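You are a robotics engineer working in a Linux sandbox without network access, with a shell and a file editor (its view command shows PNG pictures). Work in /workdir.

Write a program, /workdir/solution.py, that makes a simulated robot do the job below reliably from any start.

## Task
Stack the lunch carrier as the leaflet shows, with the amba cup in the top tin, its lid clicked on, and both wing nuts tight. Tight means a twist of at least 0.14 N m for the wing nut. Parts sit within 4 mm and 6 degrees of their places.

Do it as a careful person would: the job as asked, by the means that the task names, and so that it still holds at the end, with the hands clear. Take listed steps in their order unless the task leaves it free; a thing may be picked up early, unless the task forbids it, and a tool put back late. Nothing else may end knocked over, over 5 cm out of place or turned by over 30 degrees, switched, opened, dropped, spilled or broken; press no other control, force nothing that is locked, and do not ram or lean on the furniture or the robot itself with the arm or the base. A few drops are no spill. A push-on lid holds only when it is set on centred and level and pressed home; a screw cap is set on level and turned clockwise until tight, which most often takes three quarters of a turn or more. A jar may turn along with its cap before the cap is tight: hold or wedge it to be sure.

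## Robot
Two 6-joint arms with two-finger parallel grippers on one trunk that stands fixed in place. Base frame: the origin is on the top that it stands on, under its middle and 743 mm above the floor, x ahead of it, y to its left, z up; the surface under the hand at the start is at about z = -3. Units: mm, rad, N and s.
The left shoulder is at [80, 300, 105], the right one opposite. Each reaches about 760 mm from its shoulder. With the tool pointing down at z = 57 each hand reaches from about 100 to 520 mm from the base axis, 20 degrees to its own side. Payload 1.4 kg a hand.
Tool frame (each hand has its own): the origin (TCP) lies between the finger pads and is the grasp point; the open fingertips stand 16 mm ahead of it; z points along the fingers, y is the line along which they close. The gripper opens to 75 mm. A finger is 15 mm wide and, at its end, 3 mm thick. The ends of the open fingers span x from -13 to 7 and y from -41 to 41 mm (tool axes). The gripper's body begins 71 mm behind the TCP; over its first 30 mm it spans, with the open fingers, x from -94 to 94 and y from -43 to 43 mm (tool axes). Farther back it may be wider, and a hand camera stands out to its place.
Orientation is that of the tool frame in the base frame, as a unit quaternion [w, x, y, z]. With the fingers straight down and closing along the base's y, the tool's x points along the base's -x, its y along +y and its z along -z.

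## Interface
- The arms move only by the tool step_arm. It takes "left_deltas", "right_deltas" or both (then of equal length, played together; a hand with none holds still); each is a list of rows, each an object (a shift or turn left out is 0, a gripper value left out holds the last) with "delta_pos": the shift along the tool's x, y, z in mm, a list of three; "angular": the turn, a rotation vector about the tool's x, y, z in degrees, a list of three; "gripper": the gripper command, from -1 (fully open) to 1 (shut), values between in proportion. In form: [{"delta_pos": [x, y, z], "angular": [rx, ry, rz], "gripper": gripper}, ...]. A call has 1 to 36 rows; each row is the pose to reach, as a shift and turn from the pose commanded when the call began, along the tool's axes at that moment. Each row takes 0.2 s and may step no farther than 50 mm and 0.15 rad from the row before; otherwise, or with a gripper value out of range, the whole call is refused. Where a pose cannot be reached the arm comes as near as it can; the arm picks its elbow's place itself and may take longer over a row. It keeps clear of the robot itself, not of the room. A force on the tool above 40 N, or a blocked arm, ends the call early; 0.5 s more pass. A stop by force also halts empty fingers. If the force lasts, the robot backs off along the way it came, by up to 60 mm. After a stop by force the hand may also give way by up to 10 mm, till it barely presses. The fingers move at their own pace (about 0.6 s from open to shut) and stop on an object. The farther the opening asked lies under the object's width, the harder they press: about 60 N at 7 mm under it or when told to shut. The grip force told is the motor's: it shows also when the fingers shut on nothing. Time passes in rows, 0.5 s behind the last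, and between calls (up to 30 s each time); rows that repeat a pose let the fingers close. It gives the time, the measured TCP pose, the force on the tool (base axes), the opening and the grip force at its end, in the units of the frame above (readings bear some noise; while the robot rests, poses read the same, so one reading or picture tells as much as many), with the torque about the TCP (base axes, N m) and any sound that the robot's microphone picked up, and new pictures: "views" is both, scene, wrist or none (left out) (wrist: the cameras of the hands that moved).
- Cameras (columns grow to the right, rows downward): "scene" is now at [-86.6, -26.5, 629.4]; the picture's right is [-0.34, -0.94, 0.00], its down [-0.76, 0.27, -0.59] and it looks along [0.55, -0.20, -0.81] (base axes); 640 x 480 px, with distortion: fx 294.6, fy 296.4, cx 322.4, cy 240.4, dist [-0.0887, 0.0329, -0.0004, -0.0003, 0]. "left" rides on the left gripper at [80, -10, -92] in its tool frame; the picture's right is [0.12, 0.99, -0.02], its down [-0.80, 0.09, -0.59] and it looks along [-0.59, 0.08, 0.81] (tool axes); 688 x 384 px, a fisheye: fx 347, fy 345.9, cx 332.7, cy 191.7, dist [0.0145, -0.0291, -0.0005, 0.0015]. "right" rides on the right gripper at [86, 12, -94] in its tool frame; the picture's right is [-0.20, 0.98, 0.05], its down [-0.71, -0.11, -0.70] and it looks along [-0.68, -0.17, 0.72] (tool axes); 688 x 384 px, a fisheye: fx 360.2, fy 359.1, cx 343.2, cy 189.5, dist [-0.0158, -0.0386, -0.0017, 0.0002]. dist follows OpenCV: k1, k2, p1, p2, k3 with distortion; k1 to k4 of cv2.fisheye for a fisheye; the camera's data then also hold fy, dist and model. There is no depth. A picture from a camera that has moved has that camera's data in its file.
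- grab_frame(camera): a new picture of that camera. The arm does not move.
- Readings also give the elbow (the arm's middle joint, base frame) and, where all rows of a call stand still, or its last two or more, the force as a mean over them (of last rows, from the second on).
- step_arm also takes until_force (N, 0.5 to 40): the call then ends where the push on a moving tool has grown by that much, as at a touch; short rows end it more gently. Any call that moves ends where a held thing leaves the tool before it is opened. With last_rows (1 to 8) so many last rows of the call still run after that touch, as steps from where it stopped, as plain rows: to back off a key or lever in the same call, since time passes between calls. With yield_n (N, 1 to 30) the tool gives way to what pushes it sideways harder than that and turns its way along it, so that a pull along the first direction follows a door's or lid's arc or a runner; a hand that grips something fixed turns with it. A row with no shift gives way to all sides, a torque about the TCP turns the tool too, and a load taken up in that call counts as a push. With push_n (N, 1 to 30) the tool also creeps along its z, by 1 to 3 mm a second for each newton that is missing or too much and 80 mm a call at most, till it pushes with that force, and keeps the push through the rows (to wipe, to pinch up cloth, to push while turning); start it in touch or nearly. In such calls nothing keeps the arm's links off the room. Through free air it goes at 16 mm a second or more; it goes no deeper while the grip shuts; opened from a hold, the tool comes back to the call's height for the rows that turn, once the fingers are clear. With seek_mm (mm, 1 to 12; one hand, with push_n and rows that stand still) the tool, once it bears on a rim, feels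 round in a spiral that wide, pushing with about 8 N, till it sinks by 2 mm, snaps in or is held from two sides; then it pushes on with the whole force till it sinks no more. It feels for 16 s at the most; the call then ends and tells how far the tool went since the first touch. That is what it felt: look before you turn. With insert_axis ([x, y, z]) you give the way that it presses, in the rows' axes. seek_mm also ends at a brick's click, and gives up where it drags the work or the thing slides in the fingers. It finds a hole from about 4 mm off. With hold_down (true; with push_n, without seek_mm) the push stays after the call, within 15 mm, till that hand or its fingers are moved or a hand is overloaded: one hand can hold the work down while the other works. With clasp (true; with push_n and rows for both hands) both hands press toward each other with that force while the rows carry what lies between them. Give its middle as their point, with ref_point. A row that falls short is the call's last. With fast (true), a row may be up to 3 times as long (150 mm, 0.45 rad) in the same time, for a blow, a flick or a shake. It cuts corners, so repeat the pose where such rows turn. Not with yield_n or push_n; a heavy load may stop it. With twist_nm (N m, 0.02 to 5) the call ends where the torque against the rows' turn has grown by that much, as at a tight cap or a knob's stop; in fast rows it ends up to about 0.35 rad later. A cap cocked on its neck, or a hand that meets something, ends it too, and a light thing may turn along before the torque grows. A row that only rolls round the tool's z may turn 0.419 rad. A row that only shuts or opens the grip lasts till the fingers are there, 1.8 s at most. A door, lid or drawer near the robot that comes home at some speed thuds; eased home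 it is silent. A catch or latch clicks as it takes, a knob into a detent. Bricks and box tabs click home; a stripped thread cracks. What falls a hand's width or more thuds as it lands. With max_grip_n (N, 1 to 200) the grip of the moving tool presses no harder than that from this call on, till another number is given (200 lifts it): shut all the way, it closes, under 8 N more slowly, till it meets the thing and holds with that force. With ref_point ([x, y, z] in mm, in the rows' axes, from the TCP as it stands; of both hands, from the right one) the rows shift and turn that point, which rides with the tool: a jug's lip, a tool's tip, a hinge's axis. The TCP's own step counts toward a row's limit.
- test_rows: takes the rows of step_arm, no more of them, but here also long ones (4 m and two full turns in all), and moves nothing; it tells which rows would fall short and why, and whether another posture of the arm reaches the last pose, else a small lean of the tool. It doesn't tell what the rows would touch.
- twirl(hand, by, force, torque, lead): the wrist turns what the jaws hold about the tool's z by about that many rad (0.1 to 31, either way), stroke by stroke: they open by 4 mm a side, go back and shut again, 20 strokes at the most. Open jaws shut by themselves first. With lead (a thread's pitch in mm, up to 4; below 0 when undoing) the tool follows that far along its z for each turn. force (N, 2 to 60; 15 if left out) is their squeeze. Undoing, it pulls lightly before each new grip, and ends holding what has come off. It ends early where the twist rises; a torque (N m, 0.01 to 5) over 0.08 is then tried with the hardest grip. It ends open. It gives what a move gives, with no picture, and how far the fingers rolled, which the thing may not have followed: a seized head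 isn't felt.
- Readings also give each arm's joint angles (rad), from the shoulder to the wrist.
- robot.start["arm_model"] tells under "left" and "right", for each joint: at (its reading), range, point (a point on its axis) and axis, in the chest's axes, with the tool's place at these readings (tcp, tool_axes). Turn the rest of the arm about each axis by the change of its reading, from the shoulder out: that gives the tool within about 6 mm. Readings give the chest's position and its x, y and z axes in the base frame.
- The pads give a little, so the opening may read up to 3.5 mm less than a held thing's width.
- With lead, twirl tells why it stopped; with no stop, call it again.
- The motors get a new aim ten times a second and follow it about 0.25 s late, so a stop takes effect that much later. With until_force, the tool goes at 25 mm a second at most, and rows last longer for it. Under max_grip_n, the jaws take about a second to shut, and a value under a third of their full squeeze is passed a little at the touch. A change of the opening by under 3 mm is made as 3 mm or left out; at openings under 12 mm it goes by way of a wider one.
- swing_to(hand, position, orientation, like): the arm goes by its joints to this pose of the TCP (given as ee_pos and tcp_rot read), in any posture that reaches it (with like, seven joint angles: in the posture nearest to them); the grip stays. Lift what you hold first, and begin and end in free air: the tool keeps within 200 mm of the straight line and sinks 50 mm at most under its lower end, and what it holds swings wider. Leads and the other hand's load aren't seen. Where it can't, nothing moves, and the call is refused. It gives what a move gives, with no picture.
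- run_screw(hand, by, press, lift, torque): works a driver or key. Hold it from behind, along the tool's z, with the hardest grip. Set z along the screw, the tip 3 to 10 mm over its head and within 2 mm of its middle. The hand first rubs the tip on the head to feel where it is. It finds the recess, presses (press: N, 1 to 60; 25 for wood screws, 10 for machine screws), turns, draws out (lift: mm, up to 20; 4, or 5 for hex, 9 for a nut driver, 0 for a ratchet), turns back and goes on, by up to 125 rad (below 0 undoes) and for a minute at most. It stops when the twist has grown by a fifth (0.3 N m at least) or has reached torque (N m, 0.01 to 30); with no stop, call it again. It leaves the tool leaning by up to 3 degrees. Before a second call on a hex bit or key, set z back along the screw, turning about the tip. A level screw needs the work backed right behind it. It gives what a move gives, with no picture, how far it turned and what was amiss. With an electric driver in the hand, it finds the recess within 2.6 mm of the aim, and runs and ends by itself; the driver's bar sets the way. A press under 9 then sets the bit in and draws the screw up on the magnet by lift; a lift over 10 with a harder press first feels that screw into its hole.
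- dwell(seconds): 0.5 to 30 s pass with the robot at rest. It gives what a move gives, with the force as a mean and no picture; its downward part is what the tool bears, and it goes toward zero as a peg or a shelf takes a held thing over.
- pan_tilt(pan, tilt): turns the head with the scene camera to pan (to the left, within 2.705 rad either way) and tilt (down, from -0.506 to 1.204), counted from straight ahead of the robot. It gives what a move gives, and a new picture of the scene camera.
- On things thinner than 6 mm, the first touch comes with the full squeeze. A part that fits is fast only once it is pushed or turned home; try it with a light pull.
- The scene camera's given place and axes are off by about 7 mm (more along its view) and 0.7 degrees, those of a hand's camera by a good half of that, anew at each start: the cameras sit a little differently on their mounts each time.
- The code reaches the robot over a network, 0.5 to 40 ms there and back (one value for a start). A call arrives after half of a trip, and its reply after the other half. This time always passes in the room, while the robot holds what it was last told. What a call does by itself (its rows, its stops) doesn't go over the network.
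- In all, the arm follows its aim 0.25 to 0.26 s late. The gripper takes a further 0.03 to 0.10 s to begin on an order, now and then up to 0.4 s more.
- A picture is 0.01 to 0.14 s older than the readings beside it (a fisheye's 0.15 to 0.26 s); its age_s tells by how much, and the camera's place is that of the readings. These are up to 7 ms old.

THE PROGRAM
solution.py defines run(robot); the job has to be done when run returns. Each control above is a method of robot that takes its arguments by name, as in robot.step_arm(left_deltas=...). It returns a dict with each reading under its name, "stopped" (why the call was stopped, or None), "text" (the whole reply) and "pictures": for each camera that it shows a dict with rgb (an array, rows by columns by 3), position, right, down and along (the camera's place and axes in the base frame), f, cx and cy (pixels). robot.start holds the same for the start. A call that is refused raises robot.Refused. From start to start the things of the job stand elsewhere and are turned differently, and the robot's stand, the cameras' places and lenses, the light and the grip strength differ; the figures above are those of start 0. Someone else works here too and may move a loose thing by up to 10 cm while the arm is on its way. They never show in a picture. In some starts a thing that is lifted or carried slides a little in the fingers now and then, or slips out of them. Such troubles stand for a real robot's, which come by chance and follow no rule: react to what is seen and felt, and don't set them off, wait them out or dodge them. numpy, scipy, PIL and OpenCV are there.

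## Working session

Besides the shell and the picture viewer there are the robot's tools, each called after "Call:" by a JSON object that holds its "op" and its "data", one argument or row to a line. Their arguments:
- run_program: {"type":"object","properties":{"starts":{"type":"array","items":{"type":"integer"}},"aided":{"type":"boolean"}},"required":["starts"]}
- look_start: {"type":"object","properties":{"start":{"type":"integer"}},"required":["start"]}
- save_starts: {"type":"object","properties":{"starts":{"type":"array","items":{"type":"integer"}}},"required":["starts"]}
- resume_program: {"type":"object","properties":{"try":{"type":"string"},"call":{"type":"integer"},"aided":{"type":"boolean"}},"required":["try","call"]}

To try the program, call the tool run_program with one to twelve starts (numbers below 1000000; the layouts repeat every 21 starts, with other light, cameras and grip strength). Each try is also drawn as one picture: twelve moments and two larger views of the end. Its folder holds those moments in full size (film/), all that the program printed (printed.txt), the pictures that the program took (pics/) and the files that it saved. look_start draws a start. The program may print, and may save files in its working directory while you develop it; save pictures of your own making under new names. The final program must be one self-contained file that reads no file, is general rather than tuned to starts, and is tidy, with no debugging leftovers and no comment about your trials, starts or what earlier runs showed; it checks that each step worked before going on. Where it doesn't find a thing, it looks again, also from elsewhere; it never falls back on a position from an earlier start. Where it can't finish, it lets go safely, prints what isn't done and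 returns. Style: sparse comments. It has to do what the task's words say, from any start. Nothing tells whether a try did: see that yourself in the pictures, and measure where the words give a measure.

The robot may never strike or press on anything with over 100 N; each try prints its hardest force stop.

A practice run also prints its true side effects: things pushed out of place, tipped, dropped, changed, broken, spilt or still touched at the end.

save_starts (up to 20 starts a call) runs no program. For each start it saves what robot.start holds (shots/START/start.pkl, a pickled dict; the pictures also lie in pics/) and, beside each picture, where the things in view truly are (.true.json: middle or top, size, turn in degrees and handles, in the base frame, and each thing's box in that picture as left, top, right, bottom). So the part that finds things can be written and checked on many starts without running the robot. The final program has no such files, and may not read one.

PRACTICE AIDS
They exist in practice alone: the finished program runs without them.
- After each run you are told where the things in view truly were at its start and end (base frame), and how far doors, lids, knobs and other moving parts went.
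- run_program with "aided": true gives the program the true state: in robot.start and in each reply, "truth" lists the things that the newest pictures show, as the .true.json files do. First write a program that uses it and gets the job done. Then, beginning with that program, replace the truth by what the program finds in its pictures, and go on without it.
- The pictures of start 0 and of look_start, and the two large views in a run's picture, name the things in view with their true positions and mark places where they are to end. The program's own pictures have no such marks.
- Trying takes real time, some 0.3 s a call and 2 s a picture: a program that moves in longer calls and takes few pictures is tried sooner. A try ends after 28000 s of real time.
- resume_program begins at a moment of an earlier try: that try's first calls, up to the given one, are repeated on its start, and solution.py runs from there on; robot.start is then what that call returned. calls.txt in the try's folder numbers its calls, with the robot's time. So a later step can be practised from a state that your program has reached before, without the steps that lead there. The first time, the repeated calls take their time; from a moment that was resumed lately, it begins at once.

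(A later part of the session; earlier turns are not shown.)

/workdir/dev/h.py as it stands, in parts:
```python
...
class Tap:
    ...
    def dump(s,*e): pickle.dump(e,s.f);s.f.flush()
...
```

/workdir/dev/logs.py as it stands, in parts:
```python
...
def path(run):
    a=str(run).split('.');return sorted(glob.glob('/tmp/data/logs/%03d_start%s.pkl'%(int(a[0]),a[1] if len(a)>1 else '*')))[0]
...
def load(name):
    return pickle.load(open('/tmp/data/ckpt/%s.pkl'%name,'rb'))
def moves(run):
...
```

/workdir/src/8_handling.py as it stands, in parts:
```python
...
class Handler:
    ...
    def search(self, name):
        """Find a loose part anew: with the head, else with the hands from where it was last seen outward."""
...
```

View /workdir/m1.png

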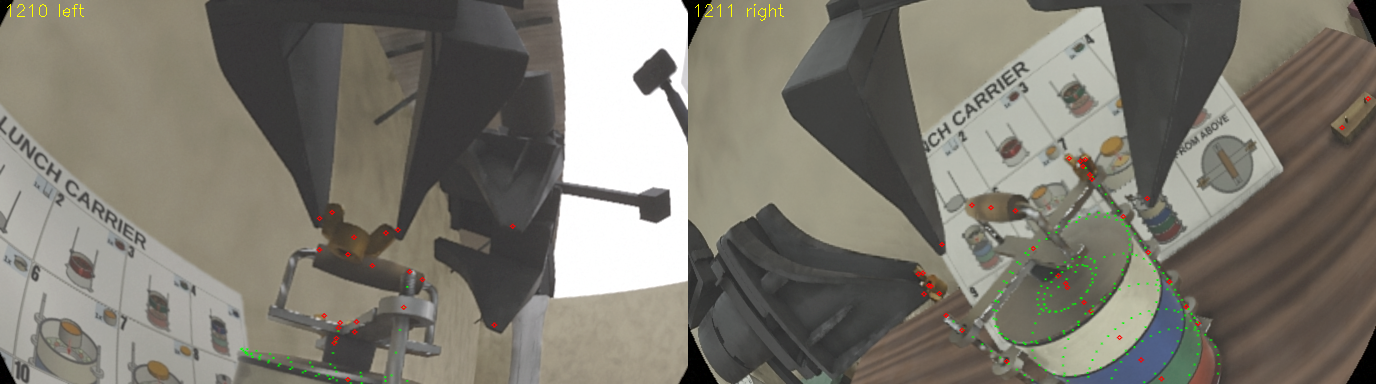

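```bash
cd /workdir/dev; cat > allmoves.py <<'EOF'
from logs import *
import re
f='/tmp/data/det/allmoves.pkl';D=pickle.load(open(f,'rb')) if os.path.exists(f) else {}
for p in sorted(glob.glob('/tmp/data/logs/*.pkl')):
    r,s=re.search(r'(\d+)_start(\d+)',p).groups();k=r+'.'+s
    if int(r)>=24 and k not in D: D[k]=np.array([[m['hand']=='left',m['r']['t'],*m['q'],*m['qc'],*m['tau']] for m in moves(k)]).reshape(-1,20)
pickle.dump(D,open(f,'wb'))
EOF
time python3 allmoves.py; python3 - <<'EOF'
import pickle,numpy as np
np.set_printoptions(precision=2,suppress=True,linewidth=190)
D=pickle.load(open('/tmp/data/det/allmoves.pkl','rb'));K=np.array([80,80,80,40,10,10.])
A=np.vstack(list(D.values()));print(len(A))
for k,a in D.items():
    res=a[:,8:14]-a[:,2:8]+a[:,14:20]/K;bad=np.nonzero(np.abs(res[:,:4]).max(1)>.05)[0]
    last=-99
    for i in bad:
        if a[i,1]>last+40: print(k,int(a[i,0]),int(a[i,1]),a[i,2:8],res[i])
        last=a[i,1]
for lo in np.arange(0,1.6,.2):
    m=(np.abs(A[:,6])>lo)&(np.abs(A[:,6])<lo+.2);print('%.1f'%lo,m.sum(),np.sort(A[m,5])[-4:],np.sort(A[m,11])[-4:])
EOF
```

```text
20331
024.1 0 92 [ 0.44  0.4   0.1  -0.61 -0.25 -1.14] [-0.   -0.03 -0.   -0.05  0.01 -0.03]
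024.1 0 137 [ 1.34  0.72 -0.55 -0.38 -0.19 -0.77] [ 0.    0.05 -0.01  0.08  0.    0.03]
024.12 1 28 [-1.33  0.75 -0.55 -0.68  0.09  0.08] [-0.   -0.02  0.   -0.05  0.    0.  ]
024.4 0 102 [ 0.72  0.72 -0.46 -0.41 -0.27 -0.99] [ 0.   -0.03  0.   -0.05 -0.01 -0.03]
025.11 1 133 [-0.58  0.08 -0.11 -0.68 -0.4  -0.36] [-0.    0.03  0.01  0.05 -0.02  0.  ]
025.11 1 327 [-0.37  0.17 -0.23 -0.16 -0.79 -1.16] [-0.01  0.02 -0.    0.06 -0.01  0.  ]
025.11 1 558 [-0.39  0.23 -0.27 -0.23 -0.75 -1.05] [-0.    0.02 -0.02  0.06 -0.03  0.01]
025.13 0 70 [ 0.93  0.23 -0.41 -0.39 -0.31 -0.53] [-0.   -0.01 -0.   -0.06  0.    0.  ]
025.13 1 134 [-0.68 -0.03 -0.1  -0.46  0.15  0.18] [-0.   -0.03 -0.01 -0.07 -0.01  0.01]
025.13 1 201 [-0.98  0.16 -0.32 -0.36  0.38  0.59] [-0.   -0.03 -0.01 -0.06 -0.01  0.  ]
025.13 0 338 [ 0.94  0.53 -0.86 -0.13 -0.12 -0.19] [-0.    0.03  0.02  0.05 -0.01  0.02]
025.13 1 415 [-0.76  0.27 -0.35 -0.21 -0.09 -0.26] [ 0.    0.03 -0.01  0.05 -0.   -0.01]
025.13 1 472 [-0.77  0.23 -0.43 -0.18  0.02  0.  ] [ 0.    0.03  0.    0.05 -0.    0.  ]
025.13 0 582 [ 1.21  0.55 -0.24 -1.07 -0.21 -0.22] [-0.01  0.03  0.    0.05 -0.02  0.02]
025.13 0 639 [ 0.9   0.35 -0.62 -0.39  0.21  0.26] [-0.01 -0.04 -0.01 -0.06 -0.03  0.02]
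025.2 1 39 [-1.39  0.64 -0.08 -0.53 -0.24  1.02] [ 0.01 -0.03 -0.01 -0.05  0.01  0.02]
026.3 0 60 [ 0.92 -0.    0.68 -1.92 -0.    0.01] [ 0.    0.    0.   -0.08  0.01  0.  ]
026.3 0 146 [ 1.04  0.33 -0.55 -0.35 -0.34 -0.53] [ 0.   -0.03 -0.01 -0.07 -0.01 -0.  ]
027.10 1 96 [-0.79 -0.48  0.33 -0.39 -0.17 -0.17] [-0.01 -0.02  0.   -0.05  0.01  0.  ]
027.10 1 166 [-0.79 -0.47  0.34 -0.45 -0.22 -0.19] [ 0.01 -0.01 -0.   -0.06  0.02 -0.02]
027.10 0 258 [ 0.99  0.41 -0.62 -0.47  0.23  0.29] [ 0.01 -0.04 -0.   -0.08  0.04 -0.01]
027.10 0 425 [ 0.55  0.55 -0.26 -0.18  1.25 -1.08] [ 0.04 -0.01  0.07 -0.06 -0.02 -0.04]
027.10 0 470 [ 1.15  0.53 -0.67 -0.34  0.06  0.09] [ 0.01 -0.04  0.   -0.08  0.02 -0.02]
027.10 0 530 [ 0.49  0.54 -0.58 -0.11  1.2  -1.42] [ 0.04 -0.02  0.07 -0.04 -0.01 -0.01]
027.10 1 605 [-0.69 -0.19  0.01 -0.19  0.    0.13] [-0.   -0.03  0.   -0.05  0.   -0.  ]
027.10 0 703 [-0.5  -0.19  1.17 -1.09  0.67 -1.74] [-0.02 -0.03  0.04 -0.05 -0.06  0.01]
027.10 1 744 [ 0.74 -0.32  0.14 -0.4   0.02  0.09] [ 0.   -0.01  0.01 -0.05 -0.01 -0.01]
027.12 1 125 [-0.87  0.13 -0.22 -0.34  0.08  0.06] [-0.01 -0.03 -0.01 -0.06  0.01  0.  ]
027.12 1 182 [-0.87  0.16 -0.37 -0.24  0.05  0.02] [-0.   -0.03 -0.   -0.05 -0.01 -0.  ]
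027.12 1 248 [-0.85  0.1  -0.26 -0.28 -0.04 -0.23] [-0.01 -0.04 -0.   -0.06  0.03 -0.  ]
027.12 1 312 [-0.91  0.13 -0.14 -0.44  0.17  0.2 ] [ 0.   -0.03 -0.   -0.05 -0.01 -0.01]
027.12 0 427 [ 0.94  0.5  -0.53 -0.35 -0.2  -0.39] [ 0.01 -0.05  0.   -0.07  0.01 -0.02]
027.12 1 482 [-0.76  0.15 -0.17 -0.39  0.11  0.11] [-0.   -0.03  0.   -0.06  0.02 -0.01]
027.14 1 47 [-0.48 -0.28 -0.03 -0.21 -0.01  0.08] [-0.   -0.02  0.   -0.05 -0.04  0.01]
027.14 1 145 [-0.44 -0.36  0.46 -0.65 -0.08 -0.07] [ 0.   -0.02 -0.01 -0.05  0.02 -0.01]
027.14 1 187 [-0.4  -0.2  -0.07 -0.26 -0.13 -0.13] [-0.   -0.02  0.   -0.05  0.   -0.  ]
027.14 1 412 [-0.01  0.63 -0.3  -0.48 -0.39 -1.21] [ 0.01 -0.04  0.01 -0.07  0.04 -0.02]
027.14 0 622 [ 1.03  0.33 -0.54 -0.7   0.4   0.33] [-0.01 -0.03 -0.   -0.07 -0.04  0.02]
027.14 1 934 [-0.32  0.08 -0.19 -0.13 -0.62 -1.19] [-0.01  0.01 -0.01  0.05 -0.05  0.02]
027.14 1 1036 [-0.32  0.09 -0.19 -0.12 -0.61 -1.21] [ 0.    0.01 -0.01  0.05 -0.04  0.01]
027.14 1 1124 [-0.34 -0.16  0.12 -0.55 -0.51 -0.61] [ 0.    0.03 -0.03  0.07 -0.08 -0.03]
027.14 0 1855 [ 0.89  0.86 -0.44 -2.19  0.38 -1.86] [ 0.03  0.01  0.01 -0.05  0.1  -0.04]
027.14 0 1896 [ 0.82  1.05 -0.86 -1.92  0.67 -1.85] [ 0.03  0.01  0.02 -0.06  0.16 -0.03]
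027.14 0 1938 [ 0.9   0.86 -0.63 -1.73  0.62 -1.78] [ 0.02 -0.01  0.03 -0.05  0.13 -0.04]
027.15 1 67 [-0.95 -0.45  1.01 -1.78 -0.07 -0.1 ] [-0.01 -0.    0.   -0.08  0.03 -0.  ]
027.15 0 113 [ 0.81  0.29 -0.47 -0.39  0.   -0.03] [-0.   -0.01 -0.02 -0.05 -0.03  0.  ]
027.15 0 172 [ 0.82  0.28 -0.51 -0.36 -0.02 -0.08] [-0.   -0.03 -0.02 -0.08  0.01 -0.01]
027.15 0 240 [ 0.82  0.36 -0.63 -0.24 -0.02 -0.07] [ 0.01  0.04  0.    0.05 -0.    0.01]
027.15 1 598 [-0.79 -0.03 -0.23 -0.44  0.03 -0.03] [ 0.01 -0.05  0.02 -0.08 -0.03 -0.01]
027.15 1 691 [-1.01  0.74 -0.54 -0.43 -0.01  0.12] [-0.   -0.03  0.04 -0.05 -0.01 -0.01]
027.16 0 64 [ 1.    0.08  0.62 -1.98  0.16  0.07] [-0.   -0.02 -0.   -0.08 -0.02 -0.  ]
027.16 1 186 [-0.45 -0.4   0.33 -0.49 -0.18 -0.28] [-0.   -0.02  0.   -0.05  0.02 -0.  ]
027.16 1 235 [-0.58 -0.45  0.21 -0.35  0.1   0.14] [ 0.01 -0.01  0.   -0.05 -0.03  0.  ]
027.16 1 330 [-1.2   0.73 -0.55 -0.51 -0.22 -0.63] [-0.01  0.02  0.    0.05 -0.01  0.02]
027.16 1 452 [-0.66  0.37 -0.   -0.69  0.21  0.57] [-0.01 -0.03 -0.   -0.05  0.02  0.02]
027.16 1 534 [ 0.08 -0.12  0.7  -0.61 -0.55 -1.45] [-0.   -0.02 -0.   -0.05  0.03 -0.01]
027.16 0 627 [ 1.2   0.34 -0.63 -0.55 -0.03  0.03] [-0.    0.06 -0.03  0.09 -0.01 -0.  ]
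027.16 0 678 [ 1.2   0.3  -0.53 -0.63 -0.03  0.04] [-0.   -0.03 -0.03 -0.06 -0.01  0.  ]
027.16 0 844 [ 1.39 -0.14  0.57 -1.94 -0.13  0.04] [ 0.01  0.    0.   -0.06 -0.03 -0.01]
027.16 0 940 [ 0.84  0.71 -0.5  -0.28 -0.01 -0.48] [ 0.01  0.04  0.01  0.05 -0.    0.01]
027.16 0 1006 [ 1.09  0.17  0.07 -0.43  0.07  1.09] [ 0.01  0.02  0.01  0.06 -0.    0.  ]
027.16 0 1071 [ 0.95  0.04  0.44 -0.6   0.03 -1.77] [ 0.    0.02  0.    0.06 -0.03 -0.  ]
027.16 0 1133 [ 0.92  0.17  0.23 -0.61 -0.03 -1.47] [ 0.01  0.03  0.01  0.06 -0.02  0.  ]
027.2 1 33 [ 0.32  0.78 -0.44 -1.15  0.08 -0.07] [0.01 0.04 0.   0.06 0.02 0.01]
027.2 1 110 [-0.58  0.27 -0.53 -0.3  -0.04 -0.27] [ 0.   -0.04  0.01 -0.08  0.02 -0.01]
027.2 1 180 [-0.94  0.35 -0.61 -0.28  0.46  0.55] [-0.01 -0.04  0.   -0.07 -0.01  0.02]
027.2 1 314 [-0.78  0.15 -0.16 -0.53  0.29  0.42] [ 0.01  0.03  0.    0.05  0.01 -0.02]
027.2 1 417 [-0.71  0.2  -0.23 -0.49 -0.03 -0.25] [ 0.01 -0.04  0.   -0.06 -0.02 -0.01]
027.2 1 507 [-1.39 -0.51  0.95 -1.15  0.62  0.62] [-0.    0.    0.   -0.05  0.01  0.  ]
027.2 0 628 [ 1.07  0.52 -0.02 -1.22  0.27  0.25] [-0.   -0.04 -0.   -0.05  0.    0.01]
027.2 1 753 [-0.65  0.2  -0.41 -0.08 -0.33 -1.21] [-0.    0.03  0.01  0.07 -0.01  0.02]
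027.6 1 120 [-1.05  0.24 -0.42 -0.33  0.08  0.23] [-0.01 -0.03 -0.   -0.07  0.01  0.  ]
027.6 1 183 [-1.02  0.28 -0.53 -0.29  0.01  0.14] [-0.   -0.04 -0.   -0.07  0.    0.  ]
027.6 1 309 [-1.05  0.29 -0.54 -0.27  0.09  0.29] [ 0.   -0.03 -0.02 -0.07  0.01  0.01]
027.7 1 85 [-0.94 -0.31  0.03 -0.28  0.14  0.37] [ 0.   -0.02  0.   -0.06  0.03 -0.01]
027.7 1 193 [-0.95 -0.33  0.04 -0.29  0.16  0.4 ] [-0.01 -0.02 -0.   -0.06  0.04  0.01]
027.7 1 266 [-0.87 -0.33  0.06 -0.37 -0.    0.17] [-0.01 -0.02 -0.   -0.05 -0.   -0.  ]
027.7 0 430 [ 1.23  0.17 -0.18 -0.48 -0.06 -0.33] [ 0.01 -0.03 -0.01 -0.05  0.   -0.  ]
027.7 0 755 [ 1.3   0.42 -0.61 -0.14 -0.72 -1.27] [-0.01  0.01 -0.01  0.06 -0.07  0.02]
027.7 0 1360 [ 1.22 -0.47  1.21 -2.65  0.41 -0.18] [ 0.03  0.02 -0.01  0.05 -0.04  0.02]
027.7 0 1600 [ 1.41  0.11  0.71 -1.13 -0.5   1.81] [ 0.01  0.02 -0.03  0.05  0.02 -0.08]
027.7 0 1783 [-0.78 -0.32  0.17 -0.47  0.04 -0.05] [-0.05 -0.06  0.03  0.    0.05 -0.  ]
027.8 1 47 [-0.51 -0.21 -0.04 -0.4   0.02  0.03] [-0.   -0.02 -0.   -0.06  0.   -0.01]
027.8 0 391 [ 0.97  0.44 -0.45 -0.51  0.17  0.09] [0.01 0.04 0.01 0.06 0.01 0.01]
027.8 0 526 [ 0.86  0.32 -0.51 -0.57  0.5   0.3 ] [-0.01 -0.04 -0.01 -0.07 -0.05  0.01]
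027.8 0 648 [ 1.35  0.49 -0.73 -0.13 -0.75 -1.14] [-0.02  0.04 -0.01  0.06  0.01  0.03]
027.9 1 71 [-0.2   0.06  0.58 -0.62 -1.12 -1.56] [ 0.02 -0.03 -0.   -0.05 -0.    0.  ]
027.9 1 168 [-0.47  0.13 -0.32 -0.23  0.05  0.11] [-0.   -0.03 -0.01 -0.06  0.02  0.01]
027.9 1 219 [-0.47  0.1  -0.34 -0.24  0.03  0.08] [ 0.   -0.02 -0.01 -0.06 -0.01 -0.  ]
027.9 0 396 [ 0.9   0.52 -0.53 -0.6   0.06  0.08] [ 0.01 -0.04 -0.01 -0.06  0.   -0.  ]
027.9 0 477 [ 0.96  0.56 -0.65 -0.42 -0.23 -0.33] [-0.    0.04  0.01  0.07 -0.02  0.01]
027.9 0 572 [ 0.9   0.45 -0.55 -0.55  0.09  0.09] [-0.   -0.04 -0.01 -0.07  0.    0.01]
027.9 0 668 [ 0.84  0.31 -0.42 -0.71  0.29  0.32] [-0.01 -0.03 -0.01 -0.07 -0.05  0.03]
027.9 1 1164 [-0.33 -0.19  0.09 -0.22 -0.45 -0.86] [ 0.01  0.02 -0.03  0.06 -0.05 -0.04]
027.9 1 1342 [-0.8   0.62 -0.15 -0.55  0.26  1.2 ] [-0.03 -0.05  0.02 -0.07  0.    0.  ]
029.23 0 49 [ 1.01  0.06  0.69 -1.67 -0.87 -0.47] [ 0.    0.01  0.01 -0.07 -0.02  0.  ]
029.23 1 97 [-0.46  0.4  -0.52 -0.33 -0.84 -1.21] [-0.02  0.03 -0.01  0.06  0.    0.02]
029.23 1 176 [-0.86  0.26 -0.5  -0.33 -0.   -0.24] [-0.   -0.03 -0.01 -0.07  0.01 -0.  ]
029.23 1 257 [-0.85  0.29 -0.54 -0.32 -0.04 -0.27] [ 0.   -0.04 -0.01 -0.07  0.02 -0.  ]
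029.23 1 454 [-0.76  0.44 -0.43 -0.37  0.05  0.01] [-0.01 -0.04 -0.01 -0.05  0.02  0.  ]
029.23 1 507 [-0.73  0.37 -0.36 -0.43 -0.16 -0.58] [ 0.01 -0.04 -0.01 -0.06 -0.01 -0.02]
029.23 1 585 [-0.75  0.28 -0.31 -0.51 -0.08 -0.4 ] [-0.   -0.03 -0.02 -0.05  0.02  0.  ]
029.23 1 768 [-1.51  0.65 -0.18 -0.49  0.04  1.09] [-0.02  0.05 -0.03  0.01  0.04 -0.06]
029.23 0 833 [ 0.8   0.58 -0.88 -0.3   0.38  0.45] [ 0.    0.04  0.01  0.07  0.   -0.02]
029.23 1 897 [-0.43  0.3  -0.44 -0.11 -0.69 -1.43] [-0.01  0.03  0.01  0.07  0.01  0.02]
029.23 0 1491 [ 0.68  0.04 -0.02 -0.77 -0.04 -0.04] [-0.   -0.03 -0.   -0.05  0.    0.  ]
029.24 0 72 [-0.09  0.72 -0.43 -0.36 -0.58 -1.5 ] [ 0.01 -0.04 -0.   -0.06  0.03 -0.02]
029.24 0 170 [ 0.98  0.21 -0.37 -0.55  0.45  0.51] [-0.01 -0.03 -0.01 -0.08 -0.02  0.02]
029.24 1 239 [-0.94  0.02 -0.14 -0.39  0.32  0.31] [-0.01 -0.02 -0.   -0.05 -0.    0.01]
029.24 0 353 [ 1.    0.45 -0.44 -0.55  0.07  0.08] [-0.01 -0.04 -0.01 -0.06 -0.01 -0.  ]
029.24 0 498 [-0.71  1.1  -0.8  -1.18  0.09 -1.4 ] [ 0.02  0.05 -0.02  0.04  0.05  0.02]
029.24 1 682 [-0.74  0.07 -0.21 -0.27  0.2   0.24] [ 0.    0.03 -0.01  0.05  0.01 -0.  ]
029.24 0 885 [ 1.1   0.23 -0.3  -0.45 -0.59 -0.83] [-0.01  0.02 -0.02  0.06 -0.04  0.01]
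029.24 0 1073 [ 1.18  0.39 -0.47 -0.17 -0.85 -1.3 ] [-0.01  0.02 -0.02  0.06 -0.05  0.02]
029.24 0 1158 [ 1.18  0.39 -0.46 -0.18 -0.85 -1.31] [-0.01  0.02 -0.02  0.05 -0.03  0.02]
029.24 0 1205 [ 1.18  0.42 -0.56 -0.1  -0.84 -1.31] [-0.01  0.04 -0.02  0.06  0.01  0.02]
029.24 0 1288 [ 1.18  0.39 -0.47 -0.18 -0.84 -1.3 ] [-0.02  0.02 -0.01  0.05 -0.03  0.02]
029.24 0 1399 [-0.3   0.9  -0.68 -0.49  0.03 -0.05] [-0.    0.06 -0.02  0.08 -0.01  0.  ]
029.24 0 1546 [ 1.31  0.81 -0.61 -0.23  0.08  0.83] [-0.    0.03  0.01  0.06  0.01 -0.02]
029.24 1 2051 [-0.32  0.01 -0.14 -0.08 -0.55 -1.17] [ 0.    0.03 -0.01  0.05  0.01  0.01]
029.26 0 50 [ 1.22  0.17  0.52 -1.65 -0.87 -0.5 ] [ 0.01  0.    0.02 -0.05 -0.03  0.01]
029.26 0 160 [ 0.85  0.12 -0.33 -0.27  0.39  0.56] [-0.   -0.03 -0.01 -0.07 -0.01  0.02]
029.26 1 236 [-1.01  0.17 -0.3  -0.43  0.14  0.24] [-0.01 -0.03 -0.01 -0.07  0.01  0.02]
029.26 0 439 [ 0.89  0.32 -0.32 -0.33 -0.21 -0.6 ] [ 0.   -0.03 -0.01 -0.06 -0.02 -0.01]
029.26 1 534 [-0.87  0.26 -0.33 -0.34  0.08  0.18] [-0.   -0.03 -0.01 -0.06  0.03  0.01]
029.26 1 587 [-0.8   0.12 -0.31 -0.36  0.1   0.92] [-0.01 -0.03 -0.01 -0.05  0.02  0.03]
029.26 0 1275 [-0.68  0.48  0.14 -0.49 -0.02  0.16] [-0.   -0.03 -0.   -0.06 -0.01  0.  ]
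029.26 1 1331 [-0.22 -0.03  0.6  -1.01 -1.14 -1.01] [-0.01 -0.05  0.04 -0.07  0.05  0.04]
029.26 0 1478 [ 0.95 -0.07  0.07 -0.54 -0.59 -0.75] [-0.    0.02 -0.01  0.05 -0.04  0.01]
029.26 0 1521 [ 0.99  0.11 -0.15 -0.22 -0.75 -1.19] [-0.01  0.02 -0.01  0.05 -0.05  0.01]
029.26 0 1586 [ 1.    0.13 -0.18 -0.18 -0.77 -1.25] [-0.01  0.02 -0.02  0.05 -0.04  0.01]
029.26 0 1734 [ 1.    0.15 -0.19 -0.15 -0.76 -1.28] [-0.01  0.01 -0.02  0.05 -0.06  0.01]
029.26 0 1840 [ 0.96  0.17 -0.29 -0.08 -0.68 -1.23] [-0.01  0.03 -0.01  0.05  0.02  0.02]
029.28 0 36 [ 0.71  0.53  0.   -0.46  0.21 -1.2 ] [ 0.   -0.04  0.   -0.05  0.   -0.02]
029.28 1 92 [-1.11 -0.42  0.95 -1.22  0.83  0.85] [ 0.    0.    0.01 -0.06 -0.01  0.01]
029.28 1 213 [-1.04 -0.   -0.2  -0.3   0.01  0.13] [ 0.   -0.03  0.01 -0.06 -0.02 -0.  ]
029.28 1 278 [-1.11  0.05 -0.27 -0.31  0.3   0.56] [-0.   -0.03 -0.   -0.06  0.02  0.01]
029.28 1 355 [-0.65 -0.08 -0.09 -0.44 -0.22 -0.14] [-0.01 -0.02 -0.01 -0.05  0.02 -0.  ]
029.28 1 416 [-0.85  0.19 -0.34 -0.14 -0.07 -0.04] [-0.   -0.04  0.   -0.05  0.02  0.01]
029.28 1 477 [-1.08  0.83 -0.5  -0.58  0.29  1.  ] [ 0.01  0.04  0.02  0.05  0.02 -0.03]
029.28 1 518 [-0.85  0.15 -0.16 -0.29 -0.18 -0.36] [-0.01 -0.03  0.   -0.05  0.02  0.  ]
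029.28 0 620 [ 1.05  0.23 -0.39 -0.38 -0.07 -0.26] [-0.   -0.04 -0.01 -0.06  0.01 -0.02]
029.28 1 719 [-0.38 -0.24  0.95 -1.08 -0.45 -0.67] [ 0.01 -0.01 -0.   -0.05  0.03 -0.01]
029.28 0 1445 [ 1.33  0.2  -0.34 -0.24 -0.32 -1.25] [-0.    0.03 -0.01  0.06 -0.05  0.02]
029.31 1 297 [ 0.49 -0.09  0.86 -1.48 -0.29  0.05] [ 0.    0.01  0.01  0.14 -0.05 -0.  ]
029.38 0 82 [ 1.16  0.69 -0.4  -0.23 -0.94 -1.61] [-0.02  0.03  0.02  0.05 -0.02  0.02]
029.38 1 176 [-0.97  0.29 -0.47 -0.39 -0.16 -0.19] [ 0.   -0.03 -0.02 -0.08  0.02 -0.  ]
029.38 1 233 [-1.    0.35 -0.6  -0.32 -0.07  0.  ] [-0.   -0.03 -0.02 -0.07  0.01 -0.  ]
029.39 1 91 [-0.94  0.22  0.31 -1.57  0.46  0.39] [ 0.    0.    0.02 -0.07  0.01 -0.01]
029.39 1 137 [-0.99  0.11  0.44 -1.76  0.53  0.27] [ 0.01  0.01  0.02 -0.06  0.01 -0.02]
029.39 1 199 [-1.18  0.32  0.02 -1.56  0.5   0.22] [-0.   -0.02  0.01 -0.07 -0.03 -0.01]
029.40 1 52 [-1.04 -0.29  0.8  -1.27  0.81  0.72] [-0.01 -0.02 -0.   -0.08 -0.02  0.  ]
029.40 1 445 [-0.84  0.19 -0.16 -0.43  0.01  0.16] [-0.   -0.02 -0.   -0.05  0.02  0.01]
029.40 1 567 [-1.11  0.05 -0.23 -0.39  0.75  0.87] [-0.01 -0.03 -0.01 -0.05  0.02  0.01]
029.40 1 805 [-0.42  0.08 -0.25 -0.1  -0.76 -1.22] [-0.01  0.03 -0.01  0.05 -0.    0.02]
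029.40 1 915 [-0.81 -0.12  0.01 -0.47  0.32  0.57] [-0.01 -0.02  0.   -0.05  0.01  0.  ]
029.40 1 976 [-0.82 -0.19  0.12 -0.58  0.35  0.52] [-0.01 -0.02  0.01 -0.05  0.02  0.01]
029.40 1 1116 [-0.84 -0.26  0.21 -0.69  0.4   0.49] [-0.01 -0.02 -0.   -0.05 -0.    0.01]
029.40 0 1269 [ 1.05  0.16 -0.27 -0.2  -0.76 -1.14] [-0.01  0.02 -0.01  0.05 -0.04  0.02]
029.40 0 1364 [ 0.65 -0.02 -0.11 -0.49  0.41  0.53] [-0.01 -0.03 -0.   -0.05 -0.01  0.02]
029.40 0 1502 [ 1.02  0.19 -0.31 -0.16 -0.68 -1.14] [-0.01  0.02 -0.02  0.05 -0.05  0.01]
029.40 0 1562 [ 1.02 -0.13  0.15 -0.72 -0.62 -0.62] [-0.    0.03 -0.01  0.05 -0.04  0.  ]
030.43 1 51 [-1.02 -0.16  0.94 -1.62  0.9   0.48] [ 0.    0.    0.01 -0.07 -0.01 -0.01]
030.43 0 251 [ 0.6   0.28 -0.41 -0.43  0.76  0.73] [-0.01 -0.02 -0.01 -0.08 -0.04  0.01]
030.43 0 326 [ 1.07  0.29 -0.52 -0.32 -0.24 -0.39] [ 0.   -0.04 -0.01 -0.07 -0.01 -0.01]
030.43 0 421 [ 0.88  0.32 -0.38 -0.35  0.01 -0.13] [-0.    0.03  0.01  0.05  0.01  0.01]
030.43 0 467 [ 0.86  0.33 -0.43 -0.3   0.14  0.17] [-0.    0.04 -0.01  0.06  0.02 -0.01]
030.43 1 855 [-0.27 -0.17  0.78 -1.31 -1.07 -0.74] [ 0.01  0.02 -0.    0.05 -0.   -0.04]
030.43 0 951 [ 0.62 -0.11  0.14 -0.72  0.46  0.4 ] [-0.01 -0.02 -0.   -0.05 -0.02  0.01]
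030.43 0 992 [ 0.64 -0.06  0.06 -0.63  0.39  0.38] [-0.   -0.03  0.   -0.05 -0.02  0.01]
030.43 1 1405 [-0.29 -0.18  0.82 -1.36 -1.01 -0.71] [ 0.01  0.    0.    0.05  0.03 -0.06]
030.43 1 1531 [-0.86 -0.15  0.13 -0.55  0.52  0.56] [-0.02 -0.03  0.03 -0.05  0.05  0.01]
030.43 1 1950 [-0.72 -0.25  0.28 -0.73  0.13  0.1 ] [-0.   -0.03  0.02 -0.05 -0.   -0.01]
030.44 1 31 [-0.36  0.73 -0.46 -0.15 -0.99 -1.92] [-0.02  0.04 -0.    0.07  0.    0.01]
030.44 1 183 [-0.83  0.2  -0.44 -0.31 -0.04 -0.32] [-0.   -0.04 -0.   -0.07  0.   -0.01]
030.44 1 396 [-0.73  0.25 -0.12 -0.64 -0.09 -0.37] [-0.01 -0.03 -0.01 -0.05 -0.   -0.01]
030.44 1 445 [-0.73  0.46 -0.65 -0.18 -0.12 -0.62] [-0.    0.04 -0.    0.07 -0.02  0.02]
030.44 1 570 [-0.93  0.25 -0.41 -0.38  0.68  0.76] [-0.01 -0.03 -0.   -0.06  0.03  0.02]
030.44 0 722 [ 0.76 -0.01  0.08 -0.89 -0.23 -0.2 ] [ 0.   -0.03 -0.01 -0.05 -0.02  0.  ]
030.44 1 1298 [-0.22  0.29 -0.21 -0.15 -1.13 -1.61] [-0.02  0.02 -0.    0.07  0.    0.  ]
030.44 1 1682 [-0.67 -0.   -0.05 -0.57  0.12  0.02] [ 0.   -0.03 -0.01 -0.06 -0.02  0.01]
030.44 1 1872 [-0.45  0.26 -0.44 -0.1  -0.57 -1.36] [-0.01  0.03  0.01  0.06  0.03  0.02]
030.44 1 1950 [-0.37  0.27 -0.39 -0.11 -0.74 -1.5 ] [-0.02  0.02  0.01  0.07  0.    0.01]
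030.44 1 2071 [-0.41  0.27 -0.42 -0.1  -0.66 -1.44] [-0.02  0.02  0.02  0.06 -0.01  0.02]
030.46 1 172 [ 0.4   0.9  -0.45 -1.42  0.01  0.03] [-0.    0.04  0.01  0.06  0.01  0.  ]
030.46 1 315 [-0.96 -0.06 -0.05 -0.47  0.16  0.29] [-0.01 -0.02 -0.01 -0.06  0.02  0.01]
030.46 1 375 [-0.87 -0.15 -0.03 -0.42 -0.12 -0.1 ] [ 0.   -0.03 -0.   -0.06 -0.01 -0.  ]
030.46 1 440 [-0.53 -0.04 -0.08 -0.45 -0.31 -0.39] [ 0.   -0.02 -0.   -0.05  0.   -0.01]
030.46 1 576 [ 0.82  0.66 -0.33 -0.81  0.21  0.36] [-0.   -0.04 -0.01 -0.05 -0.02  0.01]
030.46 1 647 [-0.96 -0.08 -0.11 -0.3   0.61  1.11] [-0.01 -0.02  0.   -0.05  0.03  0.02]
030.46 0 753 [ 0.73  0.03 -0.06 -0.64  0.43  0.45] [-0.   -0.03 -0.   -0.05  0.01  0.01]
030.46 0 842 [ 0.84 -0.08  0.13 -0.84  0.1   0.08] [-0.   -0.03 -0.   -0.05 -0.03  0.  ]
030.46 0 897 [ 0.76 -0.01 -0.01 -0.69  0.34  0.33] [-0.01 -0.03  0.   -0.05 -0.    0.02]
030.46 0 982 [ 0.76 -0.11  0.21 -0.91  0.35  0.27] [-0.   -0.02 -0.01 -0.05 -0.04  0.01]
030.46 0 1059 [ 0.76 -0.11  0.21 -0.9   0.35  0.28] [ 0.   -0.03  0.   -0.06 -0.02 -0.  ]
030.46 0 1101 [ 0.86 -0.09  0.15 -0.85  0.04  0.01] [-0.   -0.03 -0.01 -0.05 -0.03 -0.  ]
030.46 1 1861 [-0.46 -0.26  0.14 -0.4  -0.4  -0.5 ] [ 0.    0.02 -0.01  0.05  0.   -0.  ]
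030.48 1 80 [-0.98  0.07 -0.27 -0.32 -0.15 -0.18] [-0.01 -0.03 -0.   -0.06  0.    0.  ]
030.48 1 151 [-1.02  0.09 -0.29 -0.32 -0.04 -0.03] [ 0.   -0.04  0.   -0.07  0.02 -0.  ]
030.48 1 444 [ 0.9   0.8  -0.47 -0.95 -0.29 -0.43] [-0.01  0.02  0.01  0.06 -0.01  0.  ]
030.48 0 669 [ 0.84  0.36 -0.34 -0.35  0.23  0.48] [ 0.   -0.04 -0.   -0.05  0.01  0.01]
030.48 0 825 [ 1.12  0.16 -0.23 -0.43 -0.74 -0.88] [ 0.01 -0.02 -0.   -0.05 -0.01 -0.02]
030.48 1 1245 [-0.83 -0.12  0.06 -0.46  0.24  0.47] [-0.01 -0.03  0.   -0.05  0.02  0.02]
030.48 1 1540 [-0.63 -0.14  0.09 -0.49 -0.34 -0.51] [-0.    0.03 -0.    0.05 -0.02  0.01]
030.48 0 1599 [ 0.24  0.62 -0.29 -0.31  0.01 -0.47] [-0.    0.04  0.01  0.05 -0.02  0.01]
030.48 0 1673 [ 0.84 -0.2   0.25 -0.79 -0.1  -0.12] [-0.   -0.02 -0.01 -0.05  0.03 -0.01]
030.48 0 1828 [ 1.05  0.17 -0.18 -0.16 -0.77 -1.26] [-0.01  0.02 -0.02  0.05 -0.04  0.01]
030.48 0 2113 [ 0.66 -0.08  0.12 -0.6   0.41  0.48] [-0.   -0.02 -0.   -0.05 -0.04  0.  ]
030.48 0 2181 [ 0.97 -0.01  0.03 -0.48 -0.52 -0.74] [-0.01  0.02 -0.02  0.05 -0.06  0.02]
030.48 0 2278 [ 0.54  0.14 -0.13 -0.18  0.79  1.27] [-0.   -0.02 -0.01 -0.05 -0.01  0.01]
030.50 0 50 [ 1.09 -0.09  0.83 -1.52 -0.9  -0.74] [ 0.01  0.01  0.   -0.06 -0.04 -0.  ]
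030.50 1 131 [-1.04  0.09 -0.23 -0.47  0.21  0.34] [-0.   -0.02 -0.01 -0.06  0.02 -0.  ]
030.50 1 207 [-1.03  0.13 -0.36 -0.37  0.29  0.41] [-0.01 -0.03 -0.   -0.07  0.    0.01]
030.50 1 361 [-1.01  0.07 -0.27 -0.43  0.15  0.22] [ 0.01 -0.03 -0.01 -0.07  0.01  0.  ]
030.50 0 603 [ 0.94  0.14 -0.25 -0.47  0.21  0.14] [ 0.02 -0.04 -0.01 -0.05 -0.03 -0.01]
030.50 0 735 [ 0.93 -0.03 -0.02 -0.76  0.14 -0.1 ] [ 0.02  0.01  0.    0.08  0.02 -0.03]
030.50 1 839 [-1.02  0.13 -0.31 -0.41  0.23  0.35] [-0.01 -0.03 -0.01 -0.06 -0.01  0.  ]
030.50 1 982 [-0.85  0.12 -0.01 -0.59  0.12  0.2 ] [-0.   -0.03 -0.01 -0.05  0.03  0.  ]
030.50 0 1148 [-0.18  0.96 -0.83 -0.29  0.36 -0.52] [ 0.02 -0.    0.07  0.04 -0.    0.02]
030.50 0 1274 [-0.16  1.   -0.93 -0.06  0.2  -1.91] [ 0.02 -0.01  0.06  0.04 -0.01  0.02]
030.50 0 1551 [-0.44  0.61 -0.56 -0.37  0.3  -1.52] [-0.02 -0.05 -0.01 -0.04 -0.01 -0.03]
030.50 0 1620 [-0.09  0.84 -0.7  -0.49  0.31 -0.82] [ 0.01 -0.02  0.06 -0.01  0.    0.01]
030.50 0 1665 [ 0.07  0.88 -0.72 -0.46 -0.14 -0.46] [ 0.01  0.01  0.06  0.04 -0.01  0.02]
030.50 0 1749 [-0.56  0.66 -0.47 -0.32  0.63 -1.89] [-0.03 -0.06  0.01 -0.03 -0.   -0.04]
030.50 0 1854 [-0.    1.02 -1.01 -0.27  0.17  0.31] [ 0.02 -0.01  0.09  0.04 -0.01 -0.01]
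030.50 0 1926 [-0.35  0.54 -0.31 -0.46  0.72 -1.73] [-0.02 -0.06  0.01 -0.01  0.02 -0.03]
030.50 0 2064 [-0.03  0.79 -0.55 -0.58  0.27  0.39] [ 0.01 -0.    0.06  0.03  0.01 -0.01]
030.50 0 2279 [ 0.77  0.19 -0.41 -0.41  0.06 -0.71] [ 0.03  0.03 -0.    0.07 -0.02  0.01]
030.51 1 80 [-0.88  0.1  -0.29 -0.38  0.18  0.27] [-0.01 -0.03 -0.   -0.07  0.02  0.01]
030.51 1 165 [-0.88  0.12 -0.31 -0.38  0.12  0.2 ] [-0.   -0.04 -0.   -0.07 -0.01  0.01]
030.51 1 309 [-0.76  0.   -0.18 -0.38 -0.25 -0.34] [ 0.   -0.03 -0.   -0.07  0.03 -0.01]
030.51 1 542 [-0.89  0.13 -0.33 -0.37  0.16  0.28] [ 0.   -0.03 -0.   -0.07  0.02 -0.  ]
030.53 0 50 [ 0.75  0.09 -0.26 -0.33  0.36  0.49] [-0.   -0.04 -0.   -0.09  0.    0.01]
030.53 0 271 [ 0.75  0.1  -0.28 -0.32  0.37  0.56] [-0.   -0.03 -0.01 -0.07  0.02  0.01]
030.53 0 483 [ 0.8   0.07 -0.18 -0.47  0.25  0.3 ] [-0.   -0.03 -0.02 -0.07 -0.    0.  ]
030.53 0 740 [ 0.54  0.24 -0.43 -0.39  0.35  0.41] [ 0.    0.04 -0.    0.05  0.   -0.02]
030.53 0 809 [ 0.71  0.22 -0.28 -0.42  0.16  0.32] [-0.   -0.03 -0.01 -0.05 -0.    0.01]
030.53 0 873 [ 0.71  0.33 -0.32 -0.35  0.17  0.3 ] [-0.01 -0.03 -0.01 -0.05  0.01 -0.  ]
030.53 0 1074 [ 1.06  0.13 -0.2  -0.43 -0.14 -0.44] [ 0.    0.03 -0.    0.05 -0.02  0.01]
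030.53 0 1388 [ 0.82  0.19 -0.25 -0.15 -0.65 -1.19] [-0.    0.02 -0.02  0.05 -0.03  0.01]
030.53 0 1460 [ 0.46  0.01 -0.04 -0.47  0.46  0.65] [-0.01 -0.02 -0.02 -0.05  0.    0.01]
030.53 1 1719 [-0.45  0.18 -0.12 -0.46 -0.79 -0.85] [-0.01  0.03 -0.03  0.06 -0.01  0.02]
030.54 1 86 [-0.95  0.01 -0.15 -0.45  0.21  0.22] [-0.01 -0.03 -0.   -0.05  0.    0.01]
030.54 1 149 [-0.86 -0.07 -0.08 -0.44 -0.1  -0.24] [ 0.   -0.03  0.   -0.07  0.02 -0.01]
030.54 1 222 [-0.95 -0.03 -0.04 -0.52  0.13  0.11] [-0.01 -0.01  0.   -0.06 -0.01  0.01]
030.54 1 296 [-0.55  0.13 -0.29 -0.35 -0.3  -0.51] [-0.   -0.03 -0.01 -0.05  0.01 -0.  ]
030.54 0 431 [ 0.82  0.21 -0.14 -0.69  0.4   0.49] [ 0.    0.03  0.    0.05  0.01 -0.01]
030.54 1 837 [-0.71 -0.25  0.21 -0.57  0.2   0.2 ] [ 0.   -0.02 -0.   -0.05 -0.02 -0.  ]
030.54 1 909 [-0.39  0.13 -0.17  0.03 -0.66 -1.49] [-0.   -0.    0.01 -0.05  0.01  0.01]
030.54 0 1201 [ 0.85 -0.07 -0.03 -0.64 -0.19 -0.81] [-0.   -0.02  0.   -0.05  0.01 -0.03]
030.54 0 1320 [ 1.04  0.31 -0.35 -0.23 -0.77 -1.11] [-0.01  0.01 -0.02  0.06 -0.06  0.01]
030.55 0 47 [ 1.2  -0.16  0.81 -1.53 -1.01 -0.68] [ 0.    0.01 -0.   -0.06 -0.05  0.01]
030.55 1 148 [-0.87 -0.03 -0.1  -0.46 -0.26 -0.37] [ 0.   -0.03 -0.01 -0.07  0.02 -0.02]
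030.55 0 424 [ 0.92  0.32 -0.37 -0.43  0.07  0.21] [-0.   -0.03 -0.   -0.05 -0.    0.01]
030.55 1 807 [-0.84 -0.17  0.05 -0.5   0.37  0.48] [-0.01 -0.03  0.01 -0.05  0.02  0.01]
030.55 1 1036 [-0.45  0.07 -0.13 -0.15 -0.7  -1.21] [-0.    0.02 -0.    0.06 -0.02  0.01]
030.55 1 1148 [-0.86 -0.17  0.14 -0.56  0.42  0.55] [-0.01 -0.03  0.   -0.05  0.02  0.01]
030.55 0 1206 [ 0.52  0.77 -0.43 -0.4   0.13  1.14] [ 0.   -0.03  0.   -0.06 -0.01  0.03]
030.55 0 1331 [ 0.98  0.21 -0.43 -0.09 -0.6  -1.16] [-0.01  0.02  0.    0.05  0.    0.03]
030.55 0 1421 [ 0.94 -0.27  0.29 -0.92 -0.38 -0.32] [-0.    0.02  0.    0.05 -0.05  0.  ]
030.55 0 1485 [ 1.03  0.2  -0.32 -0.13 -0.69 -1.28] [-0.    0.01 -0.02  0.05 -0.06  0.02]
030.55 0 1566 [ 1.02  0.18 -0.29 -0.17 -0.69 -1.24] [-0.01  0.02 -0.01  0.05 -0.05  0.  ]
030.55 0 1705 [ 1.    0.01 -0.07 -0.46 -0.59 -0.86] [-0.01  0.01 -0.01  0.05 -0.07  0.02]
030.57 1 33 [-0.7   0.67 -0.21 -1.53 -0.31 -0.25] [-0.01  0.03 -0.    0.05 -0.02  0.01]
030.57 0 92 [ 0.89  0.18 -0.33 -0.42  0.06  0.04] [-0.01 -0.03 -0.01 -0.08  0.01 -0.01]
030.57 1 191 [-0.86  0.2  -0.44 -0.33 -0.26 -0.5 ] [-0.   -0.04 -0.   -0.08  0.   -0.02]
030.57 0 267 [ 0.93  0.24 -0.45 -0.38 -0.11 -0.18] [ 0.01 -0.03 -0.02 -0.06  0.01 -0.  ]
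030.57 0 416 [ 0.84  0.17 -0.37 -0.37  0.16  0.2 ] [-0.   -0.04  0.   -0.07 -0.    0.01]
030.57 0 689 [ 0.79  0.4  -0.44 -0.32 -0.1  -0.27] [-0.   -0.04 -0.02 -0.05 -0.02  0.01]
030.57 0 914 [ 0.83  0.25 -0.37 -0.15 -0.68 -1.13] [-0.    0.02 -0.02  0.05 -0.05  0.01]
030.57 0 1058 [ 0.89  0.22 -0.28 -0.16 -0.78 -1.23] [-0.    0.04 -0.01  0.05 -0.01  0.01]
030.57 0 1244 [ 0.94  0.19 -0.22 -0.18 -0.87 -1.28] [-0.01  0.02 -0.03  0.05 -0.06  0.01]
030.57 0 1391 [ 0.75 -0.17  0.21 -0.78 -0.27 -0.31] [ 0.    0.03 -0.01  0.05 -0.03  0.  ]
030.57 1 1647 [-0.95  0.03 -0.13 -0.47  0.65  0.71] [-0.01 -0.03 -0.   -0.05  0.01  0.  ]
030.57 0 1704 [ 0.18 -0.03  0.59 -1.02  1.15  1.  ] [-0.01 -0.02 -0.   -0.05 -0.05 -0.  ]
030.57 1 1869 [-1.22 -0.73  1.12 -0.86  0.4   0.6 ] [ 0.47  0.18 -0.08  0.08 -0.92 -1.78]
030.57 1 1978 [-1.14 -0.69  1.1  -0.87  0.26  0.39] [ 0.26  0.12 -0.07  0.05 -0.66 -1.31]
0.0 5973 [-0.12 -0.11 -0.11 -0.08] [-0.1  -0.1  -0.09 -0.08]
0.2 4226 [-0.06 -0.06 -0.05 -0.05] [-0.05 -0.04 -0.04 -0.04]
0.4 4622 [-0.05 -0.05 -0.05 -0.05] [-0.04 -0.04 -0.04 -0.04]
0.6 3713 [-0.03 -0.03  0.03  0.03] [-0.04 -0.04 -0.04 -0.04]
0.8 1067 [-0.01 -0.01  0.    0.  ] [-0.04 -0.04 -0.04 -0.04]
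1.0 578 [-0.16 -0.16 -0.15 -0.13] [-0.16 -0.15 -0.12 -0.09]
1.2 148 [-0.17 -0.16 -0.14 -0.11] [-0.07 -0.07 -0.07 -0.07]
1.4 4 [-1.92 -1.88 -1.84 -1.28] [-1.91 -1.88 -1.88 -1.32]
real	0m16.433s
user	0m10.791s
sys	0m1.392s
```

```bash
cd /workdir/dev; python3 - <<'EOF'
import pickle,numpy as np
D=pickle.load(open('/tmp/data/det/allmoves.pkl','rb'));K=np.array([80,80,80,40,10,10.])
A=np.vstack(list(D.values()));d=A[:,11]-A[:,5]
print('   ',*['%9.2f'%c for c in np.arange(-.28,-.03,.04)])
for lo in np.arange(0,1.5,.25):
    o=[]
    for c in np.arange(-.28,-.03,.04):
        m=(np.abs(A[:,6])>lo)&(np.abs(A[:,6])<lo+.25)&(np.abs(A[:,11]-c)<.02);o.append('%4d:%4d'%(m.sum(),1e3*np.median(d[m]) if m.any() else 0))
    print('%.2f'%lo,*o)
EOF
grep -n -A8 'def joint_room' ../src/1_kin.py; grep -n 'JOINT_' ../src/1_kin.py | head -3
```

```text
        -0.28     -0.24     -0.20     -0.16     -0.12     -0.08     -0.04
0.00  144:  10   59:   9   54:  11   34:  12   21:  13    4:   7    0:   0
0.25   81:   5   44:  10   31:  16   32:  10   52:   1    8:  18   15:  36
0.50  107:  14  166:  12  226:  10  696:   1  633:   6  284:  14  272:  13
0.75   37:  13   82:  15  111:  10  413:   1  349:   7  192:  13  196:  12
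1.00   15:   3   10:   6   13:   3   16:   8    1:   5    1:  54    0:   0
1.25    0:   0    2: -10    0:   0   16:  49    5:  61   15: 132    0:   0
135:def joint_room(q):
136-    """Distance to the nearest joint stop or singular posture, in rad."""
137-    room = np.minimum(q - JOINT_LOW, JOINT_HIGH - q).min(-1)
138-    fore = q[..., 1] + q[..., 2]
139-    out = (SHOULDER_OUT + UPPER_ARM * np.sin(q[..., 1]) + FOREARM[0] * np.cos(fore) + FOREARM[2] * np.sin(fore)
140-           - WRIST_DROP * np.sin(fore + q[..., 3]))
141-    limits = [room, (q[..., 2] + 1.1) / 2, (out - 90) / 200, 1.4 - np.abs(q[..., 4])]
142-    return np.nan_to_num(np.min(limits, 0), nan=-1.0)
143-
10:JOINT_LOW = np.array([-2.58, -1.536, -1.536, -3.107, -1.536, -2.059])
11:JOINT_HIGH = np.array([2.58, 2.059, 1.483, -0.035, 1.536, 2.059])
137:    room = np.minimum(q - JOINT_LOW, JOINT_HIGH - q).min(-1)
```

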